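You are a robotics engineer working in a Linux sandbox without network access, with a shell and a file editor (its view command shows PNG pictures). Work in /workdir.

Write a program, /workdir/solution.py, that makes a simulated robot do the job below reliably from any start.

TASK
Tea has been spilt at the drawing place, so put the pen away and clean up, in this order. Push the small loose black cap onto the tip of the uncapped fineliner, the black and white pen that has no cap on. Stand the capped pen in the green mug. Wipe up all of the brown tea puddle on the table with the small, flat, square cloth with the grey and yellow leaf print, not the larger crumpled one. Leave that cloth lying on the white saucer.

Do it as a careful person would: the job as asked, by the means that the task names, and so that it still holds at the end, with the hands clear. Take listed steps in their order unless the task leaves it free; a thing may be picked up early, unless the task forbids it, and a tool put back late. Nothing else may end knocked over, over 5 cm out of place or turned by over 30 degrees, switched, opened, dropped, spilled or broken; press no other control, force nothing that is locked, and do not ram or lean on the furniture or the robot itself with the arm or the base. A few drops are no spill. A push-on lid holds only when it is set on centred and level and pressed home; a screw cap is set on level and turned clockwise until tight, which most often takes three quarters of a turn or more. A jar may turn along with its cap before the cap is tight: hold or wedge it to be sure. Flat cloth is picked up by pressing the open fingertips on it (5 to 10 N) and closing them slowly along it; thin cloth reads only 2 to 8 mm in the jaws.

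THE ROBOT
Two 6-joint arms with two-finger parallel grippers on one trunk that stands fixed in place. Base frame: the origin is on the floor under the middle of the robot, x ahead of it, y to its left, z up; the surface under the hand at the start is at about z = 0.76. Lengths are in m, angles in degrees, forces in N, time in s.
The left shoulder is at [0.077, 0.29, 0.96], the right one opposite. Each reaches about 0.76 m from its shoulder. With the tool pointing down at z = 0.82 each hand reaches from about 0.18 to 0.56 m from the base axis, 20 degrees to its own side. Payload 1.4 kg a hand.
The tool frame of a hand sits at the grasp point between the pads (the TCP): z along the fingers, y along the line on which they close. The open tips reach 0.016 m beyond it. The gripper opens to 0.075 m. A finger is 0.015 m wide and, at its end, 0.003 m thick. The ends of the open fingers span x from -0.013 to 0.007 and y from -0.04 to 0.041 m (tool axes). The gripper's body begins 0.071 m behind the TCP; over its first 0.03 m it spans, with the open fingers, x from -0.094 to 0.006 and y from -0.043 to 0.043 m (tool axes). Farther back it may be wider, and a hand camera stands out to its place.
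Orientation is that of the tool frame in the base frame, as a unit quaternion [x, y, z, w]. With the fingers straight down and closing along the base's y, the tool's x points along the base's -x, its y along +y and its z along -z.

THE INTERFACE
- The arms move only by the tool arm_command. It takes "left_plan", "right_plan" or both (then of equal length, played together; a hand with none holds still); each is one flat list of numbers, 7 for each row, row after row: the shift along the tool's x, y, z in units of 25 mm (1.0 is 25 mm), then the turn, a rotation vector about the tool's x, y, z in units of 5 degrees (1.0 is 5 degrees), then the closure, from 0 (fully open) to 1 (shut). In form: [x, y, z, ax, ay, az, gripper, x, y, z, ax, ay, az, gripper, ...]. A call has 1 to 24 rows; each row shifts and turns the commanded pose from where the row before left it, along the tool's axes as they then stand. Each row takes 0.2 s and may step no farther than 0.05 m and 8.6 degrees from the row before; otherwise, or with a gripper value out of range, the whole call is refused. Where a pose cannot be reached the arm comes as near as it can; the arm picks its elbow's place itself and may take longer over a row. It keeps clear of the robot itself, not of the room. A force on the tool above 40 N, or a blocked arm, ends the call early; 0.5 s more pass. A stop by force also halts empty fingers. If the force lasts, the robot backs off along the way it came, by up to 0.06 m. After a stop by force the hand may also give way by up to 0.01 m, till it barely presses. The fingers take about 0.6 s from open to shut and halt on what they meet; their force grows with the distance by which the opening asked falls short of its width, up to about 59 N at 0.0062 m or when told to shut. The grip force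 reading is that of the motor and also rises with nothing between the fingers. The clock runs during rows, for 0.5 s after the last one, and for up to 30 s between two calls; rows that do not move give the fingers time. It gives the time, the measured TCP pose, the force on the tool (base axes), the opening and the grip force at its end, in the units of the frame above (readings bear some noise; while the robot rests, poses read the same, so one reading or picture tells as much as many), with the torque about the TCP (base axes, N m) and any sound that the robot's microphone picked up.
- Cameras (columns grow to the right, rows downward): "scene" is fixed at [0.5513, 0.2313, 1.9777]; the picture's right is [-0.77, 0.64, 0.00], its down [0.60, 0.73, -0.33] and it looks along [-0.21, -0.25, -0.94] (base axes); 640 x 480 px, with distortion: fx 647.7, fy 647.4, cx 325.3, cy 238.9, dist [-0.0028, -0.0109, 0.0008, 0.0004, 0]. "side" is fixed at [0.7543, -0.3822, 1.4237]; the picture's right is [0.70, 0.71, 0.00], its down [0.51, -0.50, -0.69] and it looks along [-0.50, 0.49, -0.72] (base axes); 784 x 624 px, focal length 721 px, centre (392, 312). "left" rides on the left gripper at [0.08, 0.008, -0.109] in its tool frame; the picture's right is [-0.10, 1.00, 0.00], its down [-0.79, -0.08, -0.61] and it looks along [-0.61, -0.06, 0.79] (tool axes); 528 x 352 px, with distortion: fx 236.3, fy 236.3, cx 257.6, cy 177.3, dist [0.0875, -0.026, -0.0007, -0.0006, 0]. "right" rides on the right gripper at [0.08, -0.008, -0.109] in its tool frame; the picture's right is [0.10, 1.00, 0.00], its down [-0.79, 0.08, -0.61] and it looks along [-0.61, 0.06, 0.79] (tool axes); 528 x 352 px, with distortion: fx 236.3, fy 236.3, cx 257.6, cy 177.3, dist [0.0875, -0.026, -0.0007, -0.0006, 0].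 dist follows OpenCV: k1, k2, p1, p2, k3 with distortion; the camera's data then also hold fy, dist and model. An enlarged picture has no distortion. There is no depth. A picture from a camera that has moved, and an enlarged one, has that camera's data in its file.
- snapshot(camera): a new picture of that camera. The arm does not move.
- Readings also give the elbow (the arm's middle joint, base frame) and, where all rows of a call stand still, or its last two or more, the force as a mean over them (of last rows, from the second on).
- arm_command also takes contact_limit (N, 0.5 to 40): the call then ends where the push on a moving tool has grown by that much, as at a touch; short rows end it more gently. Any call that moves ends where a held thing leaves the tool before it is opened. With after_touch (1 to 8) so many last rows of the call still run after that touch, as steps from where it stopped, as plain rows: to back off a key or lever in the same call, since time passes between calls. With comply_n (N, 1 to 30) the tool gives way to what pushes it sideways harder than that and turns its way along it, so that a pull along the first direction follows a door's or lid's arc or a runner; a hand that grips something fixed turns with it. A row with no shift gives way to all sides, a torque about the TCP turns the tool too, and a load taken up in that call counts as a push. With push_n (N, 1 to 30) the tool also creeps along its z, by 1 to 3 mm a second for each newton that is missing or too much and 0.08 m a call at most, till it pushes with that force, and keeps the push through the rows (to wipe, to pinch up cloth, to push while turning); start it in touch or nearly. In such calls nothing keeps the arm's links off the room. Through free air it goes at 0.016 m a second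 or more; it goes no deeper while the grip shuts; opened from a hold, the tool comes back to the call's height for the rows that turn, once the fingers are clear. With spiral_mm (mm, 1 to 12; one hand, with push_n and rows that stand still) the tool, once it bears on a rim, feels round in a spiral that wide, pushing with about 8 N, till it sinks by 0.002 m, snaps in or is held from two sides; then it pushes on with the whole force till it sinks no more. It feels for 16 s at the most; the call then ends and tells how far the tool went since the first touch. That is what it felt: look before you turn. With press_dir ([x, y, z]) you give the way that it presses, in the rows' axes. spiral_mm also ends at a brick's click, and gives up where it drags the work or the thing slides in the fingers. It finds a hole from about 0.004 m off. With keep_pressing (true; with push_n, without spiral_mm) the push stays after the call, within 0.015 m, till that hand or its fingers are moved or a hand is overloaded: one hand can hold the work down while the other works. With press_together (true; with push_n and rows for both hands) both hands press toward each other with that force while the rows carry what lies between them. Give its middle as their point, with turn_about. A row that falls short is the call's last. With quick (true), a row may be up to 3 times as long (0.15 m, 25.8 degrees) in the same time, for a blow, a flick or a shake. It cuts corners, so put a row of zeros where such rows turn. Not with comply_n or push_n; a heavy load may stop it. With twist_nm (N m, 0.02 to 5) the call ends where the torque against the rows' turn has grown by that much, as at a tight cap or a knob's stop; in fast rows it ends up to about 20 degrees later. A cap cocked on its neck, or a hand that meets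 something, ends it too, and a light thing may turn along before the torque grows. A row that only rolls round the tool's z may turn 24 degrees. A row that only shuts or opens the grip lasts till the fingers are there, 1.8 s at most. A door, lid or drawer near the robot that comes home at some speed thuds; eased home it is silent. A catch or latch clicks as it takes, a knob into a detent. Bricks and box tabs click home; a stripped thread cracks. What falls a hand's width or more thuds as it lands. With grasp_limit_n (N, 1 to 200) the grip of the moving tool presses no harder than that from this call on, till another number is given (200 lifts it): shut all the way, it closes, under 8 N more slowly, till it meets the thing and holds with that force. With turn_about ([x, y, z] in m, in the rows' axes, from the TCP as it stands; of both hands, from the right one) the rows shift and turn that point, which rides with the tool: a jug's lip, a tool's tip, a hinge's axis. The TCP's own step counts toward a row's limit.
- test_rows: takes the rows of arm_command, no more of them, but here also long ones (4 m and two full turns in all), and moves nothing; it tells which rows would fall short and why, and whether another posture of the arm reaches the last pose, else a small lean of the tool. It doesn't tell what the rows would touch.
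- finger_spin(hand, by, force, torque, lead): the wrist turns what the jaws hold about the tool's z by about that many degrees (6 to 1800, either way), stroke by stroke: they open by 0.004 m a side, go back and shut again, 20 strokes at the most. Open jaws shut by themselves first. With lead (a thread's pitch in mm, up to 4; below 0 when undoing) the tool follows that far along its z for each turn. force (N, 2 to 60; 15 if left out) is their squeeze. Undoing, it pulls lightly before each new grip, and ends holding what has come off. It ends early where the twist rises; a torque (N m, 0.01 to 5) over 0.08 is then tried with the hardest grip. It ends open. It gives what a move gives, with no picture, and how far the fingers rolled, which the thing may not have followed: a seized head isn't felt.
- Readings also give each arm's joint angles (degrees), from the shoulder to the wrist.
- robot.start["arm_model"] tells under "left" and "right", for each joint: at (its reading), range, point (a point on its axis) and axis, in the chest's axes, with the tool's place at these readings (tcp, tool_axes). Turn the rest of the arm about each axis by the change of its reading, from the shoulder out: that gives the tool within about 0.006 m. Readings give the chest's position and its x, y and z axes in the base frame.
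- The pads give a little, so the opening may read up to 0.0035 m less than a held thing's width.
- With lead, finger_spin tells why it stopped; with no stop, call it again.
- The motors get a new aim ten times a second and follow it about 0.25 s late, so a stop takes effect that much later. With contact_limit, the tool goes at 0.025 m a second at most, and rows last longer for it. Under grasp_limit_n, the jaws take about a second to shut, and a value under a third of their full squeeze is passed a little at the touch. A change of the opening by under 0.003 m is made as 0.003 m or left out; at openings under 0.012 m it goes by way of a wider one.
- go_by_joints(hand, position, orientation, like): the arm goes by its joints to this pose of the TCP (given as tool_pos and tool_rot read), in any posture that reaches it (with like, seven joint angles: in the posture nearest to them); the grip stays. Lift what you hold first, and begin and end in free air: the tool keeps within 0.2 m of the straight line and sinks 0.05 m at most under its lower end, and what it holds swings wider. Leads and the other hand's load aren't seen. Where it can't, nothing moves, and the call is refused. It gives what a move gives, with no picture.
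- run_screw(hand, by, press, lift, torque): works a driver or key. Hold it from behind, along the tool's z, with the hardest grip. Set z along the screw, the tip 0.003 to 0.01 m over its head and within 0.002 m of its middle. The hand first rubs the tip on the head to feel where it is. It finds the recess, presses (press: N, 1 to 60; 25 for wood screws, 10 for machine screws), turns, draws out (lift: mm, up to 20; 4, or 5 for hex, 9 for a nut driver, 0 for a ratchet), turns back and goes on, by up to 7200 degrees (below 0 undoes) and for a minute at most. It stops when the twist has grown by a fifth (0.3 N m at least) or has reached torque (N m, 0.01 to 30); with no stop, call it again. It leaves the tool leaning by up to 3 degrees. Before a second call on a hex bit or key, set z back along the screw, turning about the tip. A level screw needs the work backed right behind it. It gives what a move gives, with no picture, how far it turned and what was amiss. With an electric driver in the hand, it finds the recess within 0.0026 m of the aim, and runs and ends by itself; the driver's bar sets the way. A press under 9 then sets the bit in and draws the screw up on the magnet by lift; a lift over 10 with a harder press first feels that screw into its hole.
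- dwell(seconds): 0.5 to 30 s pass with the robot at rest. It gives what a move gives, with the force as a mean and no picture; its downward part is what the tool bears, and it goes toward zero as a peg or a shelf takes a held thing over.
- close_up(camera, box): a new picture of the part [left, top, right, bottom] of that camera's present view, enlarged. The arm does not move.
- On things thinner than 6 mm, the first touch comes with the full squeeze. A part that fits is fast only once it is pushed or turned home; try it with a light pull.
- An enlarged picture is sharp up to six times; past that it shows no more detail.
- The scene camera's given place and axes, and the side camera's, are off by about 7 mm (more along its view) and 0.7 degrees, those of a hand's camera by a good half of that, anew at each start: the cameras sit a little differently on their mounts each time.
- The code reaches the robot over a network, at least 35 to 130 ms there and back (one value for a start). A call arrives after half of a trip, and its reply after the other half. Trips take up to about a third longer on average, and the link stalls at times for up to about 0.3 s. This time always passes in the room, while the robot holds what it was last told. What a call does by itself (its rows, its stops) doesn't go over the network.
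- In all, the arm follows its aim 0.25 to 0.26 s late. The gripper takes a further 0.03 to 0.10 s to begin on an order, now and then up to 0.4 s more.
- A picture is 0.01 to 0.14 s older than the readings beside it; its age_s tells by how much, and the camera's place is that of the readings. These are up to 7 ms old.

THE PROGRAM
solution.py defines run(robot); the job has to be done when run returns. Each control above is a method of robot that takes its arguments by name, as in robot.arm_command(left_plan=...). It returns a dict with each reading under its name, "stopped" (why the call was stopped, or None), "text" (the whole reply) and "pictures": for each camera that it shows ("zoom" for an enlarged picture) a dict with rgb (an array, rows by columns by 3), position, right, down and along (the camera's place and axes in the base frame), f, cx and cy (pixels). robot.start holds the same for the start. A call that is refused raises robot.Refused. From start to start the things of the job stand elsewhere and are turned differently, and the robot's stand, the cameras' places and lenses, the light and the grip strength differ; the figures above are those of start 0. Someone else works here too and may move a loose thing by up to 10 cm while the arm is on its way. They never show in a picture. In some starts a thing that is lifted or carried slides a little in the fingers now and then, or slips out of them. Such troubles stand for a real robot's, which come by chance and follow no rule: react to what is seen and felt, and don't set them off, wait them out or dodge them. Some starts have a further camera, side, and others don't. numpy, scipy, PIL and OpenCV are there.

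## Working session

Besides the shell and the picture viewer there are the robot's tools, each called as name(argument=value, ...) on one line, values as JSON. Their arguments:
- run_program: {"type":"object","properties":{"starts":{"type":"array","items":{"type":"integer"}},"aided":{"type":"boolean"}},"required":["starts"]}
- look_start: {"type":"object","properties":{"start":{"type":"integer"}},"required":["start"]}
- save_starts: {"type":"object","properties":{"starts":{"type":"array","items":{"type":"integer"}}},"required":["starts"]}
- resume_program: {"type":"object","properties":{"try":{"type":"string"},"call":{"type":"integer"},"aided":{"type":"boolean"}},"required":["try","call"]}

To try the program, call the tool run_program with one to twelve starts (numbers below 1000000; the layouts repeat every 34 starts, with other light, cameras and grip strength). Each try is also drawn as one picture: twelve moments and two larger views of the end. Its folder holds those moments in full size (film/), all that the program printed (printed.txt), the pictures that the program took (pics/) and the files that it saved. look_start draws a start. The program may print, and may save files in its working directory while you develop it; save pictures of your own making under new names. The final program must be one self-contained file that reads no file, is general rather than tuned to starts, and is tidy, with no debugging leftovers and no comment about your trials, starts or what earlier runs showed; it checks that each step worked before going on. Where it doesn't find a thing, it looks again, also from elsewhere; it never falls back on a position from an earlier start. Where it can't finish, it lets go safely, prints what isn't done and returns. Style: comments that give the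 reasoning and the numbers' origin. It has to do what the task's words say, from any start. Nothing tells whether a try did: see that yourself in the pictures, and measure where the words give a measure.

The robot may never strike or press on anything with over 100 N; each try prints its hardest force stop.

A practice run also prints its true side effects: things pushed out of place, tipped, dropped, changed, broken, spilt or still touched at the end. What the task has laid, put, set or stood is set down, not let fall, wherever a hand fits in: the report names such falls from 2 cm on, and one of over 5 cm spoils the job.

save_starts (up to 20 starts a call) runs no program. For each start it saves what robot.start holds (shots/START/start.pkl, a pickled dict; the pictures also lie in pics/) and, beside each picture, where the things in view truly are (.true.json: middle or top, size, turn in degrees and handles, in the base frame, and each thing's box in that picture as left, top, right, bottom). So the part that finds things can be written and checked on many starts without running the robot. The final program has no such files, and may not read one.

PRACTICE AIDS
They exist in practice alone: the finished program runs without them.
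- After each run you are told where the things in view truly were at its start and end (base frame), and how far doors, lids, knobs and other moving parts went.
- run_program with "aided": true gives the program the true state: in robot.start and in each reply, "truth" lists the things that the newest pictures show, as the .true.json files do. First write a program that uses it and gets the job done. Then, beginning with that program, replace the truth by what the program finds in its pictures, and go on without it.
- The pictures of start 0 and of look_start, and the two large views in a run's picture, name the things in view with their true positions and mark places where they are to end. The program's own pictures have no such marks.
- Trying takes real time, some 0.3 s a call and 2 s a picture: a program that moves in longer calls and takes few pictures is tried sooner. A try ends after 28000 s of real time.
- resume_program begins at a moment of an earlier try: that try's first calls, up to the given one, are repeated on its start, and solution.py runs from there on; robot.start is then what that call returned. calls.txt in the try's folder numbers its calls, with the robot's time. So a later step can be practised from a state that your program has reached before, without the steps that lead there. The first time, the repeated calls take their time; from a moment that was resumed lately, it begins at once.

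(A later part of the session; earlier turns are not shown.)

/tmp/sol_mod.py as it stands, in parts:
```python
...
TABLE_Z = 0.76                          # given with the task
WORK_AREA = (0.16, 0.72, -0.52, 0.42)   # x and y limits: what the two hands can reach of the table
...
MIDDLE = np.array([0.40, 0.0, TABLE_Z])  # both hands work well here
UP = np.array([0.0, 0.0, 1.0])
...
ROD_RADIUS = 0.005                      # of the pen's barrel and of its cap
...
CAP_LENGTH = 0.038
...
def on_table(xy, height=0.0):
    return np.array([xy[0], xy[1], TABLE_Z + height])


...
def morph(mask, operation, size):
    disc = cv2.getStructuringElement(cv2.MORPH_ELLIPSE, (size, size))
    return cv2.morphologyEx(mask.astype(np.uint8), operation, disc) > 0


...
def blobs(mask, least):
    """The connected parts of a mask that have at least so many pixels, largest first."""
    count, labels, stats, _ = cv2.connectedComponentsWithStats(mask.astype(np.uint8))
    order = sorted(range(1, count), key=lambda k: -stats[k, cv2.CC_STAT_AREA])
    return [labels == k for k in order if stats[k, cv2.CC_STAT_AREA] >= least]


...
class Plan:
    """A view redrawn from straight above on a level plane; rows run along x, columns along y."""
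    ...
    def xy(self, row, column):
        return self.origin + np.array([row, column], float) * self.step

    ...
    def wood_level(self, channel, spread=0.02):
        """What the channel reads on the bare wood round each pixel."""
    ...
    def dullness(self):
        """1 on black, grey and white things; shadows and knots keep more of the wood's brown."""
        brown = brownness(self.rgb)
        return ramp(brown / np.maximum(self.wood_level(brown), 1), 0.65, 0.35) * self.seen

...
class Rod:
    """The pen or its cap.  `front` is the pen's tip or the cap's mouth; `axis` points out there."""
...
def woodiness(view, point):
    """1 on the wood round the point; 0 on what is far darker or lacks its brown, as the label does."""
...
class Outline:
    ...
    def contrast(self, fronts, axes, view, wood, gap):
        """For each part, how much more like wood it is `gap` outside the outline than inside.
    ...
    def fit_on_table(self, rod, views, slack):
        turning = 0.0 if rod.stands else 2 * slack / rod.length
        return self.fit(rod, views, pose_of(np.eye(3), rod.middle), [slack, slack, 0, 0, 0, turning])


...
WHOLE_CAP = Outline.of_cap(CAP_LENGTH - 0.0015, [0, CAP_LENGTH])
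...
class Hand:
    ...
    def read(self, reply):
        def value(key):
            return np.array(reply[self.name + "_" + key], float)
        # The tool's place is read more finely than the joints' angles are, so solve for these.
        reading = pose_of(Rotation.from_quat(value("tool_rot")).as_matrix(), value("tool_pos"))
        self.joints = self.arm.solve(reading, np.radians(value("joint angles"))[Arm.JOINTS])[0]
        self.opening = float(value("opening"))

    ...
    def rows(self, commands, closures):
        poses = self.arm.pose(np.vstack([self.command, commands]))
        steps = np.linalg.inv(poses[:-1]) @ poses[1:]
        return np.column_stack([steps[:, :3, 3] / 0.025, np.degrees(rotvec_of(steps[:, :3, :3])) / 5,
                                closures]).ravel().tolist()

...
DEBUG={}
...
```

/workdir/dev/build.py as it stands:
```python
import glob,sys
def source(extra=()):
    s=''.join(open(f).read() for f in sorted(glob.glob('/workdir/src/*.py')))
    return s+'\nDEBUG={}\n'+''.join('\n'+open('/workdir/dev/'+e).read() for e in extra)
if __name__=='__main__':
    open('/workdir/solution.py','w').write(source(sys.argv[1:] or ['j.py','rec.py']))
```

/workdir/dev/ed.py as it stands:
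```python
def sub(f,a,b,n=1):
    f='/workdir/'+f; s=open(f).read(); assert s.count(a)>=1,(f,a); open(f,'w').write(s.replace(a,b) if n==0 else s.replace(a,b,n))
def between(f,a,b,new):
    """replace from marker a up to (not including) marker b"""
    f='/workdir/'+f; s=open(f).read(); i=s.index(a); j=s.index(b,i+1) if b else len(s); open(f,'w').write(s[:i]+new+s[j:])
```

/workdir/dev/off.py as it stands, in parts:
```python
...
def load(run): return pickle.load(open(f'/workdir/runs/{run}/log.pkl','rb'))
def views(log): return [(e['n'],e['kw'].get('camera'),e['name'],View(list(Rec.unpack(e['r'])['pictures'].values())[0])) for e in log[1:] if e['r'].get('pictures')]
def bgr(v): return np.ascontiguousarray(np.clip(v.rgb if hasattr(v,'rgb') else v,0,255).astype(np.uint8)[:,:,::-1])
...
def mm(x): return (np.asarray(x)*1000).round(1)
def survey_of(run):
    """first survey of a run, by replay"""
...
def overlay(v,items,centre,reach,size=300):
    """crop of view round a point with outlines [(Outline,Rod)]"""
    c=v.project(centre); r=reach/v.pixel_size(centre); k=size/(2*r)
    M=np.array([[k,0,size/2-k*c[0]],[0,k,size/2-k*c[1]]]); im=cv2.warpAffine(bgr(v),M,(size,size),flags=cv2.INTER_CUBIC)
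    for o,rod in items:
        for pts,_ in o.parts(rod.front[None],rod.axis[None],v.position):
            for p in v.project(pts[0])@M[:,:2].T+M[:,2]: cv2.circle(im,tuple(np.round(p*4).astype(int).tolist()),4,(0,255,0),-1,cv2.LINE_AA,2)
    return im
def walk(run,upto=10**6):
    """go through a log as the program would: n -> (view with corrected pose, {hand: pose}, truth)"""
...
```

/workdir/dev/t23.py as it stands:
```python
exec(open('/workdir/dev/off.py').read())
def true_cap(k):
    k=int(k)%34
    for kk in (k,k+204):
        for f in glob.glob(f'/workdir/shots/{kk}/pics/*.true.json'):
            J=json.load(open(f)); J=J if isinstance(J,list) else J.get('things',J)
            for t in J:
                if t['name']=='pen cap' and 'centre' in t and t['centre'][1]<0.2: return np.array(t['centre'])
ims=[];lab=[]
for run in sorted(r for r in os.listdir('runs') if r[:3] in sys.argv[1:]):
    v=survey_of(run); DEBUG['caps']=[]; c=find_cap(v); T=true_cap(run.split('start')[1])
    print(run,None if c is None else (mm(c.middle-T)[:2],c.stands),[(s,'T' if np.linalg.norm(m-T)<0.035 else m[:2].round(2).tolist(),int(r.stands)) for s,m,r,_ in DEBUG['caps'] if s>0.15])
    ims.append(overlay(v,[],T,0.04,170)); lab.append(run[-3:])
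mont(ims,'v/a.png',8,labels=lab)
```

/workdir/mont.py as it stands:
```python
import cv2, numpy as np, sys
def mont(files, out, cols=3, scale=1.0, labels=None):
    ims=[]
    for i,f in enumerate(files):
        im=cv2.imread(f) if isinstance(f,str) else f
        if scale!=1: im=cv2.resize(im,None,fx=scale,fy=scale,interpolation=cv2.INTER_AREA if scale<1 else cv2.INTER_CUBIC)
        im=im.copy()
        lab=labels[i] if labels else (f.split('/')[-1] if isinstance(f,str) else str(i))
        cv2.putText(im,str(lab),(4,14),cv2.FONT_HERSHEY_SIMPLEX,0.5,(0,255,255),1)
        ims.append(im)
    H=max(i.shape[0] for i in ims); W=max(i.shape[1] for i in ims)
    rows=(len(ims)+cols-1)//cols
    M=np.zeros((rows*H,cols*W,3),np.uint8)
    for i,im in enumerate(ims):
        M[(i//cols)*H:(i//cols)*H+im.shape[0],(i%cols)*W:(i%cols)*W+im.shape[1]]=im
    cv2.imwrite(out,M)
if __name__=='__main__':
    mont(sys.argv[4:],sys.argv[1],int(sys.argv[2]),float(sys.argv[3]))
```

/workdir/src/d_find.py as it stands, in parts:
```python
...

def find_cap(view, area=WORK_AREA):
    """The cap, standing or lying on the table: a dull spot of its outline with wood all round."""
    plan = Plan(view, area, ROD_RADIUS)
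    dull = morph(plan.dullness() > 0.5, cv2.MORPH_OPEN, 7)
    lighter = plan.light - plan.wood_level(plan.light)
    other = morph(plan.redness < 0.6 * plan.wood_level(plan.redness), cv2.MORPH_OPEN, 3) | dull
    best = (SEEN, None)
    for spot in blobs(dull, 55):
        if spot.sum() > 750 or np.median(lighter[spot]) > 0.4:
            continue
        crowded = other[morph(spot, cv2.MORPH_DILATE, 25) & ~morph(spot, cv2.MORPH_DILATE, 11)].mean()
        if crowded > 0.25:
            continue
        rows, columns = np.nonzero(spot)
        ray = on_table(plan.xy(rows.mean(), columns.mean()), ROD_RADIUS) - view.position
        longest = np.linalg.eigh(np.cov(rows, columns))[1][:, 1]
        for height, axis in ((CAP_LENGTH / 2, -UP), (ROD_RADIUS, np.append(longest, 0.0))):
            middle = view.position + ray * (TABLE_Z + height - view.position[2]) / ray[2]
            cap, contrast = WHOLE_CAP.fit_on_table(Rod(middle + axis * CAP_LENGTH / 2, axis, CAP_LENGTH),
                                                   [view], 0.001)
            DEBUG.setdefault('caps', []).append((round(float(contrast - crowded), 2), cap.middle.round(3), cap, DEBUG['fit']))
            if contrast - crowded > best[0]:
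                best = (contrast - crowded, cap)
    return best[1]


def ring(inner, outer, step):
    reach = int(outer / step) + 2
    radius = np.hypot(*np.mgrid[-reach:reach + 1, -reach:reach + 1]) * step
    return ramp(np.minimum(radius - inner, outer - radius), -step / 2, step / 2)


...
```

View /workdir/v/a.png

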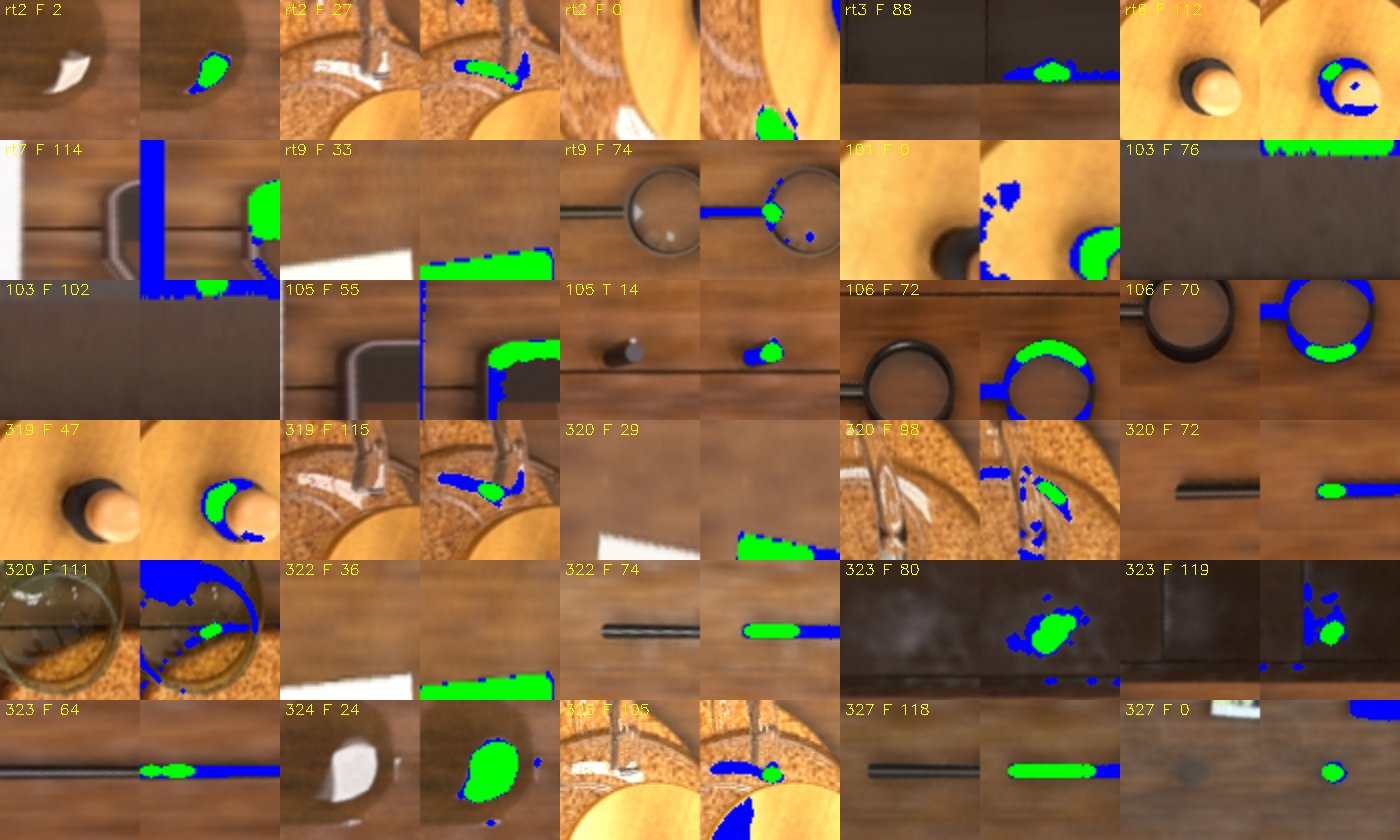

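```bash
cd /workdir; cat > dev/t25.py <<'E'
exec(open('/workdir/dev/t23.py').read().split('ims=[]')[0])
part=int(sys.argv[1]); rows=[]
for run in sorted(r for r in os.listdir('runs') if r[:3] in sys.argv[2:])[part::2]:
    if not os.path.exists(f'runs/{run}/log.pkl'): continue
    try: v=survey_of(run)
    except Exception as e: continue
    T=true_cap(run.split('start')[1])
    plan=Plan(v,WORK_AREA,ROD_RADIUS); lighter=plan.light-plan.wood_level(plan.light)
    odd=(plan.dullness()>0.5)|(plan.redness<0.6*plan.wood_level(plan.redness))|(np.abs(lighter)>0.7)
    other=morph(odd,cv2.MORPH_OPEN,3)|~plan.seen
    for spot in blobs(morph(odd&plan.seen,cv2.MORPH_OPEN,5),35):
        if spot.sum()>750: continue
        r,c=np.nonzero(spot); xy=plan.xy(r.mean(),c.mean()); t=np.linalg.norm(xy-T[:2])<0.035
        out=int(other[morph(spot,cv2.MORPH_DILATE,37)&~morph(spot,cv2.MORPH_DILATE,13)].sum())
        if out>250 and not t: continue
        ray=on_table(xy,ROD_RADIUS)-v.position; longest=np.linalg.eigh(np.cov(r,c))[1][:,1]
        for height,axis in((CAP_LENGTH/2,-UP),(ROD_RADIUS,np.append(longest,0.))):
            middle=v.position+ray*(TABLE_Z+height-v.position[2])/ray[2]
            cap,con=WHOLE_CAP.fit_on_table(Rod(middle+axis*CAP_LENGTH/2,axis,CAP_LENGTH),[v],0.001)
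            w=woodiness(v,cap.middle); sh=np.ravel(WHOLE_CAP.contrast(cap.front[None],cap.axis[None],v,w,0.001))
            rows.append(dict(run=run[-8:],t=t,st=bool(cap.stands),out=out,area=int(spot.sum()),li=float(np.median(lighter[spot])),lo=float(np.percentile(lighter[spot],20)),con=float(con),wide=DEBUG['fit'],sharp=sh,xy=xy.round(2)))
pickle.dump(rows,open(f'/tmp/caps{part}.pkl','wb'))
E
(python3 dev/t25.py 0 018 020 021 022 023 024 & python3 dev/t25.py 1 018 020 021 022 023 024; wait); python3 - <<'E'
import pickle,numpy as np
R=pickle.load(open('/tmp/caps0.pkl','rb'))+pickle.load(open('/tmp/caps1.pkl','rb'))
f=lambda r:'%s st%d out%d a%d li%.2f lo%.2f con%.2f wide%.2f sharp%.2f/%.2f %s'%(r['run'],r['st'],r['out'],r['area'],r['li'],r['lo'],r['con'],np.nanmean(r['wide']),np.nanmean(r['sharp']),np.nanmin(r['sharp']),r['xy'])
T=[r for r in R if r['t'] and r['st']]; print(len(T)); 
for r in sorted(T,key=lambda r:np.nanmean(r['sharp']))[:8]: print('T',f(r))
print('max out',max(r['out'] for r in T),'area',min(r['area'] for r in T),'li',max(r['li'] for r in T),max(r['lo'] for r in T))
print('lying fit of true', sorted(round(float(np.nanmean(r['sharp'])),2) for r in R if r['t'] and not r['st'])[-5:])
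for r in sorted([r for r in R if not r['t']],key=lambda r:-np.nan_to_num(np.nanmean(r['sharp']))+r['out']/300)[:22]: print('F',f(r))
E
```

```text
36
T _start10 st1 out0 a79 li-0.22 lo-0.38 con0.38 wide0.42 sharp0.26/0.19 [ 0.4  -0.01]
T 8_start1 st1 out0 a144 li-0.41 lo-0.80 con0.39 wide0.51 sharp0.28/0.23 [ 0.34 -0.06]
T start233 st1 out0 a202 li-0.67 lo-0.90 con0.65 wide0.70 sharp0.31/0.15 [ 0.39 -0.07]
T start205 st1 out0 a145 li-0.56 lo-0.83 con0.51 wide0.56 sharp0.31/0.23 [ 0.34 -0.04]
T start207 st1 out0 a114 li0.24 lo-0.75 con0.29 wide0.41 sharp0.33/0.29 [ 0.38 -0.06]
T start103 st1 out0 a110 li-0.44 lo-0.77 con0.49 wide0.53 sharp0.33/0.18 [ 0.34 -0.05]
T start331 st1 out0 a79 li-0.09 lo-0.23 con0.55 wide0.64 sharp0.35/0.28 [0.35 0.01]
T start202 st1 out0 a180 li-0.74 lo-0.90 con0.40 wide0.59 sharp0.35/0.30 [ 0.33 -0.07]
max out 1 area 79 li 0.2367238998413086 -0.0709671899676323
lying fit of true [0.34, 0.36, 0.38, 0.38, 0.58]
F 8_start2 st1 out0 a128 li0.42 lo0.36 con0.49 wide0.72 sharp0.47/0.07 [0.72 0.33]
F start320 st0 out3 a255 li0.76 lo0.58 con0.25 wide0.48 sharp0.40/0.02 [0.72 0.12]
F 8_start6 st1 out43 a49 li0.41 lo0.32 con0.58 wide0.61 sharp0.46/0.36 [0.72 0.33]
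F 8_start9 st0 out11 a511 li0.86 lo0.70 con0.24 wide0.46 sharp0.30/0.01 [ 0.72 -0.01]
F start101 st0 out0 a197 li-1.03 lo-1.13 con0.19 wide0.39 sharp0.25/0.00 [0.71 0.41]
F 8_start2 st1 out0 a271 li0.51 lo0.32 con0.30 wide0.47 sharp0.25/0.02 [0.63 0.34]
F start104 st0 out0 a67 li-0.86 lo-1.03 con0.16 wide0.32 sharp0.25/0.01 [0.7  0.42]
F 8_start6 st0 out43 a49 li0.41 lo0.32 con0.00 wide0.62 sharp0.38/0.30 [0.72 0.33]
F start320 st0 out51 a317 li-0.78 lo-1.03 con0.28 wide0.53 sharp0.40/0.05 [ 0.36 -0.41]
F start104 st1 out0 a67 li-0.86 lo-1.03 con0.22 wide0.35 sharp0.22/0.03 [0.7  0.42]
F start322 st0 out9 a461 li0.82 lo0.71 con0.14 wide0.27 sharp0.25/-0.00 [ 0.72 -0.03]
F 8_start2 st0 out5 a206 li-0.84 lo-1.03 con0.18 wide0.34 sharp0.23/-0.01 [0.66 0.42]
F start327 st0 out5 a117 li-0.82 lo-0.99 con0.14 wide0.29 sharp0.22/0.01 [0.68 0.42]
F 8_start2 st0 out0 a128 li0.42 lo0.36 con0.15 wide0.34 sharp0.20/0.00 [0.72 0.33]
F start104 st1 out5 a107 li-1.01 lo-1.10 con0.16 wide0.31 sharp0.22/0.03 [0.71 0.35]
F 8_start2 st0 out35 a334 li-0.29 lo-0.75 con0.24 wide0.45 sharp0.32/0.01 [ 0.39 -0.42]
F start232 st1 out16 a744 li0.95 lo0.62 con0.18 wide0.39 sharp0.25/-0.04 [ 0.56 -0.05]
F 8_start2 st0 out0 a271 li0.51 lo0.32 con0.18 wide0.37 sharp0.19/-0.00 [0.63 0.34]
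F 8_start2 st1 out5 a206 li-0.84 lo-1.03 con0.23 wide0.35 sharp0.21/0.03 [0.66 0.42]
F start207 st0 out31 a395 li0.31 lo-0.34 con0.38 wide0.55 sharp0.29/0.10 [0.48 0.41]
F start327 st1 out5 a117 li-0.82 lo-0.99 con0.21 wide0.34 sharp0.21/0.04 [0.68 0.42]
F start104 st1 out0 a81 li0.95 lo0.46 con0.18 wide0.31 sharp0.18/0.01 [0.51 0.02]<stdin>:8: RuntimeWarning: Mean of empty slice
```

```bash
cd /workdir; cat > /tmp/e.py <<'E'
exec(open('/workdir/dev/ed.py').read())
between('src/d_find.py','def find_cap(','def ring(','''def find_cap(view, area=WORK_AREA):
    """The cap, standing or lying: a dark spot of its outline, with nothing but wood round it."""
    plan = Plan(view, area, ROD_RADIUS)
    lighter = plan.light - plan.wood_level(plan.light)
    odd = (plan.dullness() > 0.5) | (plan.redness < 0.6 * plan.wood_level(plan.redness)) | (np.abs(lighter) > 0.7)
    odd |= ~plan.seen
    odd[[0, 1, -2, -1]] = odd[:, [0, 1, -2, -1]] = True
    other = morph(odd, cv2.MORPH_OPEN, 3)           # without the joints between the boards
    best = (0.15, None)                             # its side mirrors the wood, so it may score only 0.25
    for spot in blobs(morph(odd & plan.seen, cv2.MORPH_OPEN, 5), 35):
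        if spot.sum() > 750 or np.percentile(lighter[spot], 20) > 0.2:
            continue
        rows, columns = np.nonzero(spot)
        place = on_table(plan.xy(rows.mean(), columns.mean()), ROD_RADIUS)
        crowd = other[morph(spot, cv2.MORPH_DILATE, 37) & ~morph(spot, cv2.MORPH_DILATE, 13)].sum()
        doubt = 0.4 * crowd / (crowd + 40) + 0.3 * np.linalg.norm(place - MIDDLE)
        if doubt > 0.45:
            continue
        longest = np.linalg.eigh(np.cov(rows, columns))[1][:, 1]
        for height, axis in ((CAP_LENGTH / 2, -UP), (ROD_RADIUS, np.append(longest, 0.0))):
            ray = place - view.position
            middle = view.position + ray * (TABLE_Z + height - view.position[2]) / ray[2]
            cap, contrast = WHOLE_CAP.fit_on_table(Rod(middle + axis * CAP_LENGTH / 2, axis, CAP_LENGTH),
                                                   [view], 0.001)
            DEBUG.setdefault('caps', []).append((round(float(contrast - doubt), 2), cap.middle.round(3), cap, DEBUG['fit']))
            if contrast - doubt > best[0]:
                best = (contrast - doubt, cap)
    return best[1]


''')
sub('dev/t23.py',"if s>0.15]","if s>0.05]")
sub('dev/t23.py',"    v=survey_of(run); DEBUG","    if not os.path.exists(f'runs/{run}/log.pkl'): continue\n    v=survey_of(run); DEBUG")
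E
python3 /tmp/e.py; (python3 dev/t23.py 018 020 > /tmp/o1 & python3 dev/t23.py 023 024 >/tmp/o2; wait); cat /tmp/o1 /tmp/o2 | sed 's/array//;s/np.True_/S/' | cut -c1-150
```

```text
018_start0 (([-4. ,  2.8]), S) [(0.51, 'T', 1), (0.22, 'T', 0)]
018_start1 (([-5.1, -6.2]), S) [(0.36, 'T', 1), (0.23, 'T', 0)]
018_start10 (([ 3.4, -4. ]), S) [(0.37, 'T', 1), (0.12, 'T', 0)]
018_start2 (([ -8.1, -12.4]), S) [(0.56, 'T', 1), (0.28, 'T', 0)]
018_start3 (([-4.7,  4. ]), S) [(0.38, 'T', 1), (0.31, 'T', 0)]
018_start6 (([-14.8,  -4.2]), S) [(0.29, 'T', 1)]
018_start7 (([ 6.1, -0.6]), S) [(0.47, 'T', 1), (0.18, 'T', 0)]
018_start9 (([-8.2,  9.8]), S) [(0.59, 'T', 1), (0.17, 'T', 0), (0.06, [0.56, 0.11], 1)]
020_start101 (([10.1,  7.8]), S) [(0.59, 'T', 1), (0.34, 'T', 0)]
020_start102 (([ 5.3, -1.1]), S) [(0.39, 'T', 1), (0.26, 'T', 0)]
020_start103 (([1.5, 7.9]), S) [(0.47, 'T', 1), (0.14, 'T', 0), (0.09, [0.68, 0.14], 1)]
020_start104 (([22.5, -6.6]), S) [(0.55, 'T', 1), (0.19, 'T', 0)]
020_start105 (([  9.5, -16. ]), S) [(0.6, 'T', 1), (0.25, 'T', 0)]
020_start106 (([10.1, -7.3]), S) [(0.82, 'T', 1), (0.71, 'T', 0)]
020_start107 (([-1.3,  4.6]), S) [(0.42, 'T', 1), (0.21, 'T', 0)]
020_start108 (([17.6,  0. ]), S) [(0.49, 'T', 1), (0.24, 'T', 0)]
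023_start319 (([ 0. , -3.4]), S) [(0.55, 'T', 1), (0.22, 'T', 0)]
023_start320 (([ 6.7, -7.3]), S) [(0.5, 'T', 1), (0.12, 'T', 0)]
023_start322 (([-6.4, -7.6]), S) [(0.38, 'T', 1), (0.12, 'T', 0), (0.08, [0.56, 0.1], 1)]
023_start323 (([ 4.7, -0.7]), S) [(0.45, 'T', 1), (0.19, 'T', 0)]
023_start324 (([ 4.2, -5.8]), S) [(0.65, 'T', 1), (0.33, 'T', 0)]
023_start326 (([3. , 7.3]), S) [(0.39, 'T', 1), (0.21, 'T', 0)]
023_start327 (([ 6.9, -9.2]), S) [(0.61, 'T', 1), (0.22, 'T', 0), (0.28, [0.52, 0.14], 1)]
023_start329 (([-2.4,  4.4]), S) [(0.49, 'T', 1), (0.23, 'T', 0)]
023_start330 (([11.6, 16.5]), S) [(0.51, 'T', 1), (0.07, 'T', 0)]
023_start331 (([9. , 3.6]), S) [(0.55, 'T', 1), (0.16, 'T', 0)]
023_start332 (([-2.5,  3.2]), S) [(0.41, 'T', 1), (0.21, 'T', 0)]
023_start333 (([ 6. , -1.8]), S) [(0.57, 'T', 1), (0.21, 'T', 0), (0.2, [0.52, 0.15], 1)]
024_start200 (([ -0.7, -10.2]), S) [(0.26, 'T', 1), (0.21, 'T', 0)]
024_start201 (([9.3, 4.4]), S) [(0.28, 'T', 1), (0.08, 'T', 0)]
024_start202 (([ -8.9, -13.8]), S) [(0.37, 'T', 1), (0.1, 'T', 0)]
024_start205 (([-5. , 17.5]), S) [(0.48, 'T', 1), (0.24, 'T', 0), (0.07, [0.68, 0.15], 1)]
024_start206 (([-3.5,  4. ]), S) [(0.51, 'T', 1), (0.28, 'T', 0)]
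024_start207 (([-13.7,  -8.5]), S) [(0.27, 'T', 1), (0.07, 'T', 0)]
024_start232 (([20.3, -7.6]), S) [(0.7, 'T', 1), (0.33, 'T', 0)]
024_start233 (([  0.6, -11.9]), S) [(0.64, 'T', 1), (0.19, 'T', 0)]
```

```bash
cd /workdir; cat > dev/t26.py <<'E'
exec(open('/workdir/dev/t23.py').read().split('ims=[]')[0])
T_=[];F=[]
for run in sorted(r for r in os.listdir('runs') if r[:3] in sys.argv[1:]):
    if not os.path.exists(f'runs/{run}/log.pkl'): continue
    v=survey_of(run); T=true_cap(run.split('start')[1])
    plan=Plan(v,WORK_AREA,ROD_RADIUS); lighter=plan.light-plan.wood_level(plan.light)
    odd=(plan.dullness()>0.5)|(plan.redness<0.6*plan.wood_level(plan.redness))|(np.abs(lighter)>0.7)|~plan.seen
    odd[[0,1,-2,-1]]=odd[:,[0,1,-2,-1]]=True
    other=morph(odd,cv2.MORPH_OPEN,3); red=np.log(plan.rgb[...,0]+8)
    step=cv2.morphologyEx(red,cv2.MORPH_GRADIENT,np.ones((3,3)))
    for spot in blobs(morph(odd&plan.seen,cv2.MORPH_OPEN,5),35):
        if spot.sum()>750 or np.percentile(lighter[spot],20)>0.2: continue
        r,c=np.nonzero(spot); xy=plan.xy(r.mean(),c.mean()); t=np.linalg.norm(xy-T[:2])<0.035
        out=int(other[morph(spot,cv2.MORPH_DILATE,37)&~morph(spot,cv2.MORPH_DILATE,13)].sum())
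        e=step[morph(spot,cv2.MORPH_GRADIENT,3)]; L=np.sqrt(12*np.linalg.eigvalsh(np.cov(r,c))[1])
        if t: T_.append((round(float(np.percentile(e,75)),2),round(float(L))))
        elif out<40: F.append((round(float(np.percentile(e,75)),2),run[-3:],xy.round(2).tolist()))
print(sorted(T_)); print([f for f in sorted(F) if f[2][0]<0.62 and abs(f[2][1])<0.35])
E
python3 dev/t26.py 018 020 023 024
```

```text
[(0.35, 10), (0.38, 10), (0.44, 9), (0.45, 13), (0.46, 13), (0.49, 12), (0.51, 14), (0.52, 18), (0.53, 15), (0.55, 14), (0.56, 12), (0.58, 16), (0.59, 18), (0.6, 21), (0.61, 15), (0.61, 19), (0.62, 14), (0.62, 17), (0.63, 10), (0.63, 14), (0.63, 16), (0.64, 19), (0.65, 10), (0.65, 19), (0.67, 16), (0.68, 20), (0.69, 12), (0.69, 18), (0.71, 19), (0.73, 18), (0.73, 19), (0.75, 19), (0.75, 20), (0.79, 22), (0.83, 19), (1.11, 50)]
[(0.07, '333', [0.53, 0.15]), (0.09, '103', [0.25, -0.29]), (0.09, '322', [0.56, 0.09]), (0.09, 'rt9', [0.56, 0.11]), (0.1, '327', [0.53, 0.14]), (0.17, '205', [0.24, 0.32]), (0.21, '103', [0.25, -0.32]), (0.25, '323', [0.22, -0.2]), (0.4, '102', [0.58, 0.29])]
```

```bash
cd /workdir; cat > /tmp/e.py <<'E'
exec(open('/workdir/dev/ed.py').read())
between('src/d_find.py','def find_cap(','def ring(','''def find_cap(view, area=WORK_AREA):
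    """The cap, standing or lying: a dark spot of its outline, with nothing but wood round it."""
    plan = Plan(view, area, ROD_RADIUS)
    lighter = plan.light - plan.wood_level(plan.light)
    odd = (plan.dullness() > 0.5) | (plan.redness < 0.6 * plan.wood_level(plan.redness)) | (np.abs(lighter) > 0.7)
    odd[[0, 1, -2, -1]] = odd[:, [0, 1, -2, -1]] = True
    other = morph(odd | ~plan.seen, cv2.MORPH_OPEN, 3)      # without the joints between the boards
    edges = cv2.morphologyEx(np.log(plan.rgb[..., 0] + 8), cv2.MORPH_GRADIENT, np.ones((3, 3)))
    best = (0.12, None)                 # its side mirrors the wood, so it may score as little as 0.25
    for spot in blobs(morph(odd & plan.seen, cv2.MORPH_OPEN, 5), 35):
        rows, columns = np.nonzero(spot)
        if len(rows) > 750 or np.percentile(lighter[spot], 20) > 0.2:
            continue
        place = on_table(plan.xy(rows.mean(), columns.mean()), ROD_RADIUS)
        crowd = other[morph(spot, cv2.MORPH_DILATE, 37) & ~morph(spot, cv2.MORPH_DILATE, 13)].sum()
        doubt = 0.4 * crowd / (crowd + 40) + 0.3 * np.linalg.norm(place - MIDDLE)
        if doubt > 0.45 or np.percentile(edges[morph(spot, cv2.MORPH_GRADIENT, 3)], 75) < 0.2:      # a knot is soft
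            continue
        spreads, directions = np.linalg.eigh(np.cov(rows, columns))
        long_enough = np.sqrt(12 * spreads[1]) * plan.step > 0.7 * CAP_LENGTH
        for height, axis in [(CAP_LENGTH / 2, -UP), (ROD_RADIUS, np.append(directions[:, 1], 0.0))][:1 + long_enough]:
            ray = place - view.position
            middle = view.position + ray * (TABLE_Z + height - view.position[2]) / ray[2]
            cap, contrast = WHOLE_CAP.fit_on_table(Rod(middle + axis * CAP_LENGTH / 2, axis, CAP_LENGTH),
                                                   [view], 0.001)
            DEBUG.setdefault('caps', []).append((round(float(contrast - doubt), 2), cap.middle.round(3), cap, DEBUG['fit']))
            if contrast - doubt > best[0]:
                best = (contrast - doubt, cap)
    return best[1]


''')
E
python3 /tmp/e.py; grep -v " | " runs/024_start201/fine.txt | sed -n '10,75p' | cut -c1-70 | paste - - | column -t -s$'\t' | cut -c1-140; grep -E "meeting|mug" runs/024_start207/fine.txt runs/024_start201/fine.txt| sed 's/array//g;s/  */ /g' | cut -c14-330
python3 - <<'E'
import pickle,sys,cv2
sys.path.insert(0,'/workdir')
from mont import mont
ims=[];lab=[]
for run,keys in (('024_start201',None),('024_start207',None)):
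    C=pickle.load(open(f'/workdir/runs/{run}/crops.pkl','rb'))
    sel=[(l,im) for l,im in C if 'cap' in l and int(l.split()[0])>50]
    m=[(l,im) for l,im in C if 'cap' not in l and 'pen' not in l and 'tea' not in l and 'after' not in l]
    def at(n): 
        k=min(range(0,len(m),2),key=lambda k:abs(int(m[k][0].split()[0])-n)); return m[k:k+2]
    sel=sel[1::2]+sum([at(n) for n in ((150,355,390) if '201' in run else (70,95))],[])
    for l,im in sel: ims.append(cv2.resize(im,(270,270))); lab.append(run[-3:]+':'+l)
mont(ims,'/workdir/v/a.png',5,labels=lab)
E
```

```text
t207/fine.txt:[32 49s] meeting (([1.27, 3.06, 2.38, 2.36, 2.67, 2.18, 3.15, 2.3 , 2.07, 3.04, 1.6 , 2.28, 2.01, 2. ]), ([1.51, 2.79, 0.92, 0.92, 2.54, 1.63, 2.75, 5.36, 1.31, 4.51, 1.21, 6.18, 1.19, 1.41]), ([ 0.3784, -0.1 , 0.8675, -1.8682, 0.3842, 0.7151, 2.0802]))
t207/fine.txt:[64 97s] meeting (([1.48, 2.76, 0.99, 1.79, 2.33, 1.41, 2.28, 2.12, 2.38, 2.66, 1.33, 2.41, 2.05, 1.56]), ([1.77, 2.63, 1. , 0.67, 2.09, 0.83, 1.49, 6.76, 1.02, 2.56, 1.54, 4.66, 0.92, 0.95, 1.14]), ([ 0.3909, -0.0833, 0.8402, -0.7981, 0.2096, -0.5824, 2.2609]))
t207/fine.txt:[123 170s] mug (([1.64, 1. , 2.31, 1.37]), ([2.89, 1.1 , 1. , 1. ]), ([1.6675, 0.3491, 2.4211]))
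t207/fine.txt:[137 189s] While standing the pen in the mug, the pen is not seen in the mug.
t207/fine.txt:[150 189s] While standing the pen in the mug, the capped pen lies out of reach.
t207/fine.txt:[151 189s] While standing the pen in the mug, the capped pen lies out of reach.
t207/fine.txt:[152 189s] While standing the pen in the mug, the capped pen lies out of reach.
t207/fine.txt:[153 189s] While standing the pen in the mug, the capped pen lies out of reach.
t207/fine.txt:[154 189s] While standing the pen in the mug, the capped pen lies out of reach.
t201/fine.txt:[78 118s] meeting (([1.97, 3.18, 1.11, 2.43, 2.51, 1.27, 3.29, 2.29, 1.01, 2.51, 1.53, 1.01, 2.27, 1.77]), ([1.86, 3.62, 1.07, 1.06, 3.1 , 1.38, 3.61, 3.68, 0.87, 3.91, 2.44, 3.11, 0.78, 1.06]), ([ 0.358 , -0.0176, 0.8519, -0.8453, 0.2252, -1.0472, 2.519 ]))
t201/fine.txt:[108 163s] meeting (([2.1 , 2.34, 1.11, 2.4 , 2.29, 1.27, 3.14, 1.93, 1.01, 1.93, 1.21, 0.99, 2.26, 1.59]), ([2.17, 3.31, 1.04, 0.89, 3.03, 1.05, 2.12, 5.19, 1.11, 3.06, 0.87, 4.05, 0.99, 0.89, 0.91]), ([ 0.3927, 0.0371, 0.8524, -0.8084, 0.3648, -0.9601, 2.4712]))
t201/fine.txt:[323 392s] meeting (([1.52, 3.12, 1.45, 2.15, 2.69, 1.45, 2.13, 2.4 , 1.01, 2.68, 1.67, 1.05, 2.11, 1.99]), ([2.01, 3.55, 1. , 0.6 , 2.85, 1.13, 0.58, 1.85, 0.67, 2.95, 2.88, 2.38, 0.88, 0.65, 0.87, 1.3 ]), ([ 0.3946, -0.0804, 0.8603, -0.7909, 0.3007, -1.0472, 2.4299]))
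t201/fine.txt:[488 553s] meeting (([1.22, 1.04, 1.86, 1.87, 1.84, 2.21, 2.3 , 1.4 , 1.83, 2.38, 1.55, 1.9 , 1.03, 2.02]), ([1.55, 3.45, 0.84, 0.9 , 2.17, 1.66, 0.94, 2.68, 1.95, 2.29, 3. , 4.32, 0.9 , 0.78, 0.87, 0.93, 0.82]), ([ 0.3768, -0.0415, 0.8601, -0.9303, 0.4537, -0.6149, 2.471 ]))
t201/fine.txt:[703 787s] meeting (([1.7 , 2.21, 1.27, 1.85, 1.71, 1.59, 2.28, 1.35, 1.74, 2.32, 0.96, 1.78, 1.54, 1.35]), ([1.84, 3.96, 1.02, 0.72, 2.03, 1.08, 1. , 2.14, 1.1 , 2.91, 3.24, 3.86, 0.86, 0.93, 0.63, 0.94, 0.81, 0.83]), ([ 0.3642, -0.0491, 0.8464, -0.975 , 0.367 , -0.6966, 2.4712]))bash: column: command not found
```

View /workdir/v/a.png

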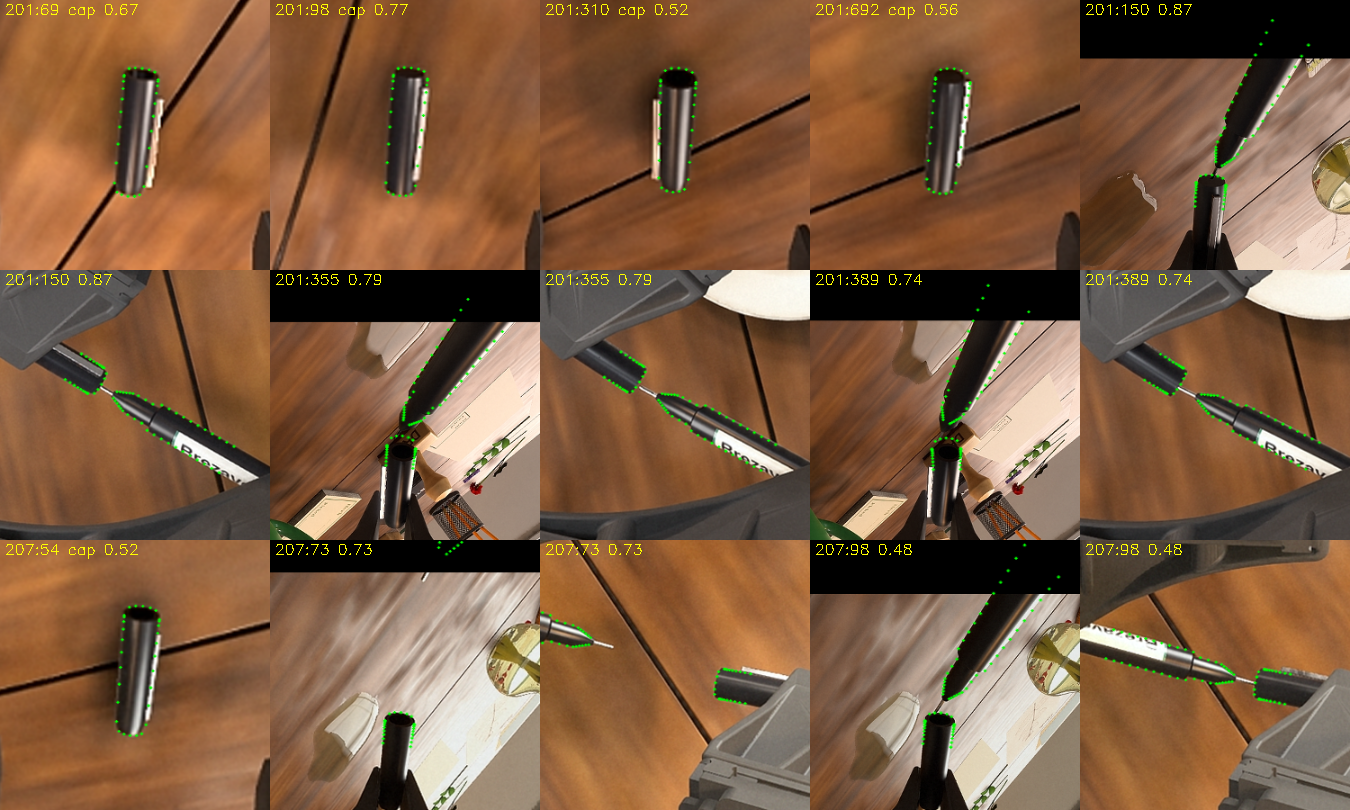

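```bash
cd /workdir; grep -v " | " runs/024_start207/fine.txt | sed -n '12,40p' | cut -c1-70; python3 - <<'E'
exec(open('/workdir/dev/off.py').read())
ims=[];lab=[]
for run,lo,hi in(('024_start207',122,137),('023_start322',77,85),('024_start233',108,122)):
    for n,c,nm,v in views(load(run)):
        if lo<=n<=hi and nm=='snapshot' and len(ims)<12: ims.append(cv2.resize(bgr(v),(340,240),interpolation=cv2.INTER_AREA)); lab.append(f'{run[-3:]} {n} {c}')
mont(ims,'v/a.png',4,labels=lab)
E
```

```text
[82 117s] seen [-13.    6.9  -0.1] 28.3deg 
[89 122s] seen [-4.3  5.4  1.3] 28.3deg 
[98 129s] seen [-0.6  3.1  0. ] 28.1deg 
[107 136s] seen [-1.4  3.8  0.2] 28.2deg 
[108 139s] guided [ 2.8  1.5 -0.3] 27.4deg 
[109 141s] guided [6.6 1.7 0.3] 26.6deg 
[111 141s] seen [3.5 1.7 0.1] 27.3deg 
[112 144s] guided [6.3 1.4 1.2] 18.7deg 
[113 146s] guided [8.6 2.  0.1] 8.7deg 
[114 149s] guided [11.2  1.8 -0.9] 1.2deg 
[115 151s] guided [15.5  2.6 -1.2] 1.7deg 
[116 153s] guided [17.6  2.2 -1.5] 1.6deg 
[117 155s] guided [18.9  1.8 -1.4] 1.8deg 
[118 157s] guided [20.2  1.7 -1.2] 1.6deg 
[119 161s] pulse 15 [22.3  2.2 -0.9] 2.0deg snap
[123 170s] mug (array([1.64, 1.  , 2.31, 1.37]), array([2.89, 1.1 , 1.
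[125 175s] NOT located right (204, 300)
[131 180s] NOT located right (204, 300)
[137 189s] While standing the pen in the mug, the pen is not seen in t
[150 189s] While standing the pen in the mug, the capped pen lies out 
[151 189s] While standing the pen in the mug, the capped pen lies out 
[152 189s] While standing the pen in the mug, the capped pen lies out 
[153 189s] While standing the pen in the mug, the capped pen lies out 
[154 189s] While standing the pen in the mug, the capped pen lies out 
[154 189s] cloth marks {'left': array([ 1.23,  1.01,  0.96, -1.39]), '
[163 212s] pressed right tip [473.8 104.3 760.1] open 74.9 F [-0.4, 1.
[164 220s] shut right tip [474.1 105.2 760.1] open 8.1 F [-2.4, -0.7, 
[166 224s] lifted right tip [477.  105.5 835.1] open 7.9 F [-6.6, -6.9
[168 228s] wipe (array([1.23, 1.04]), array([1.41, 1.16, 0.97, 0.93, 0
```

View /workdir/v/a.png

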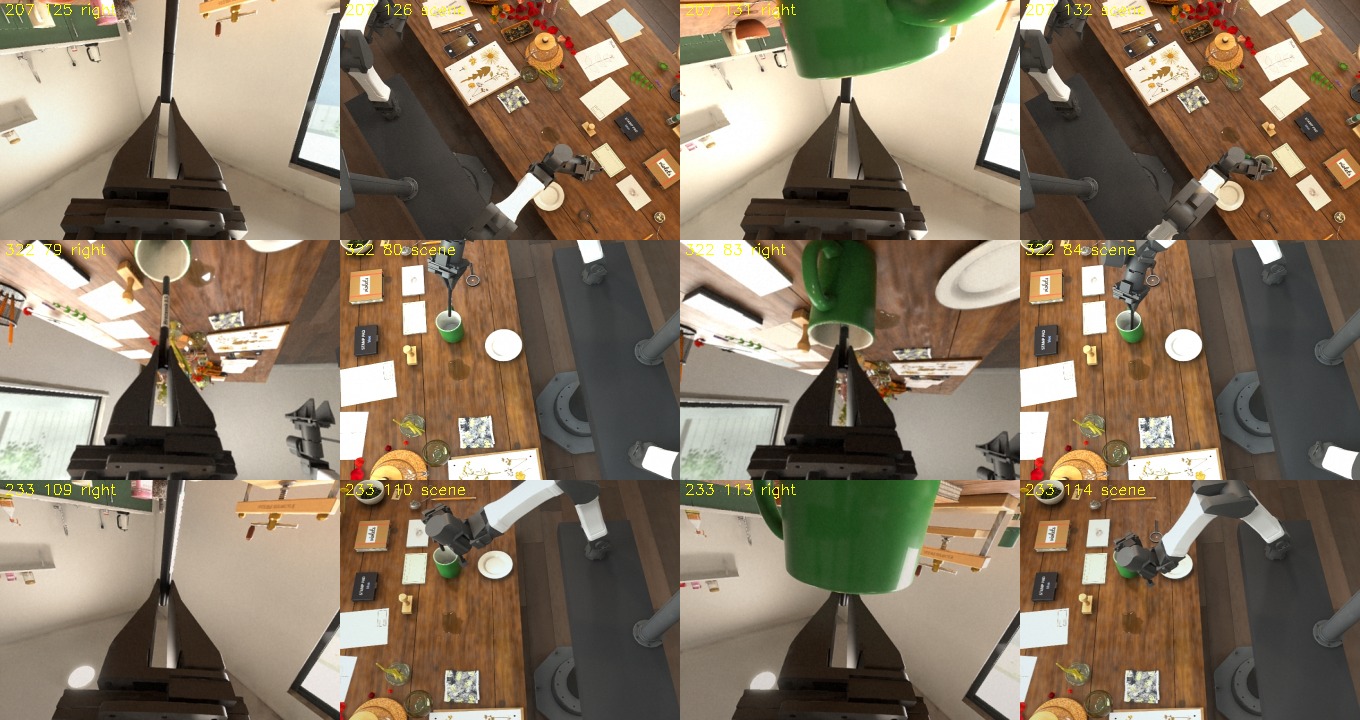

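```bash
cd /workdir; python3 - <<'E'
exec(open('/workdir/dev/off.py').read())
W,rig,eyes=walk('024_start207',138)
ims=[];lab=[]
foot=np.array([0.544-0.0137,-0.281-0.0086,0.76])
for n in (126,132,137):
    if n in W:
        v,P,_=W[n]; ims.append(overlay(v,[],foot+0.09*UP,0.13,440)); lab.append(str(n)); print(n,mm(P['right'][:3,3]),P['right'][:3,:3].round(2).T)
print([n for n in W if n>120])
for e in load('024_start207')[123:137]:
    if e['name']=='arm_command': print(e['n'],len(e['kw'].get('right_plan',[]))//7,e['r']['right_tool_pos'],e['r']['right_force'],e['r']['right_opening'],e['r'].get('heard'))
h=rig.right; print(mm(h.misreading.at(h.joints)))
mont(ims,'v/a.png',3,labels=lab)
E
```

```text
126 [ 530.4 -322.8 1001.7] [[ 0.02  0.29 -0.96]
 [ 0.69  0.69  0.22]
 [ 0.72 -0.67 -0.18]]
132 [ 532.2 -312.6  895.3] [[ 0.06  0.3  -0.95]
 [ 0.7   0.67  0.25]
 [ 0.71 -0.68 -0.16]]
137 [ 197.4 -518.   966.3] [[-0.71  0.71  0.02]
 [ 0.71  0.71  0.  ]
 [-0.01  0.02 -1.  ]]
[125, 126, 131, 132, 137, 138]
123 0 [0.4123, -0.095, 0.8511] [-1.4, 0.8, 1.7] 0.0094 None
124 13 [0.5425, -0.3147, 1.0016] [-4.2, -0.2, -0.1] 0.0087 None
127 2 [0.5437, -0.3154, 1.0033] [-0.7, 0.2, -2.1] 0.0087 None
128 2 [0.5435, -0.3149, 1.0032] [-0.7, -1.0, -2.1] 0.0087 None
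129 2 [0.545, -0.3153, 1.0071] [0.8, -0.2, -2.3] 0.0087 None
130 11 [0.5442, -0.3041, 0.8943] [1.2, -1.4, 2.9] 0.0087 None
133 3 [0.5418, -0.3013, 0.8883] [-0.4, 0.2, 1.1] 0.0399 None
134 5 [0.5053, -0.2676, 0.8954] [4.1, -0.3, -2.7] 0.0399 None
135 17 [0.2079, -0.5071, 0.9696] [-1.2, 3.8, -0.5] 0.0399 None
136 1 [0.2074, -0.5078, 0.9692] [-1.6, 3.2, -1.1] 0.0749 None
[-10.  -10.2  -2.9  -0.1  -8.2 -13.1]
```

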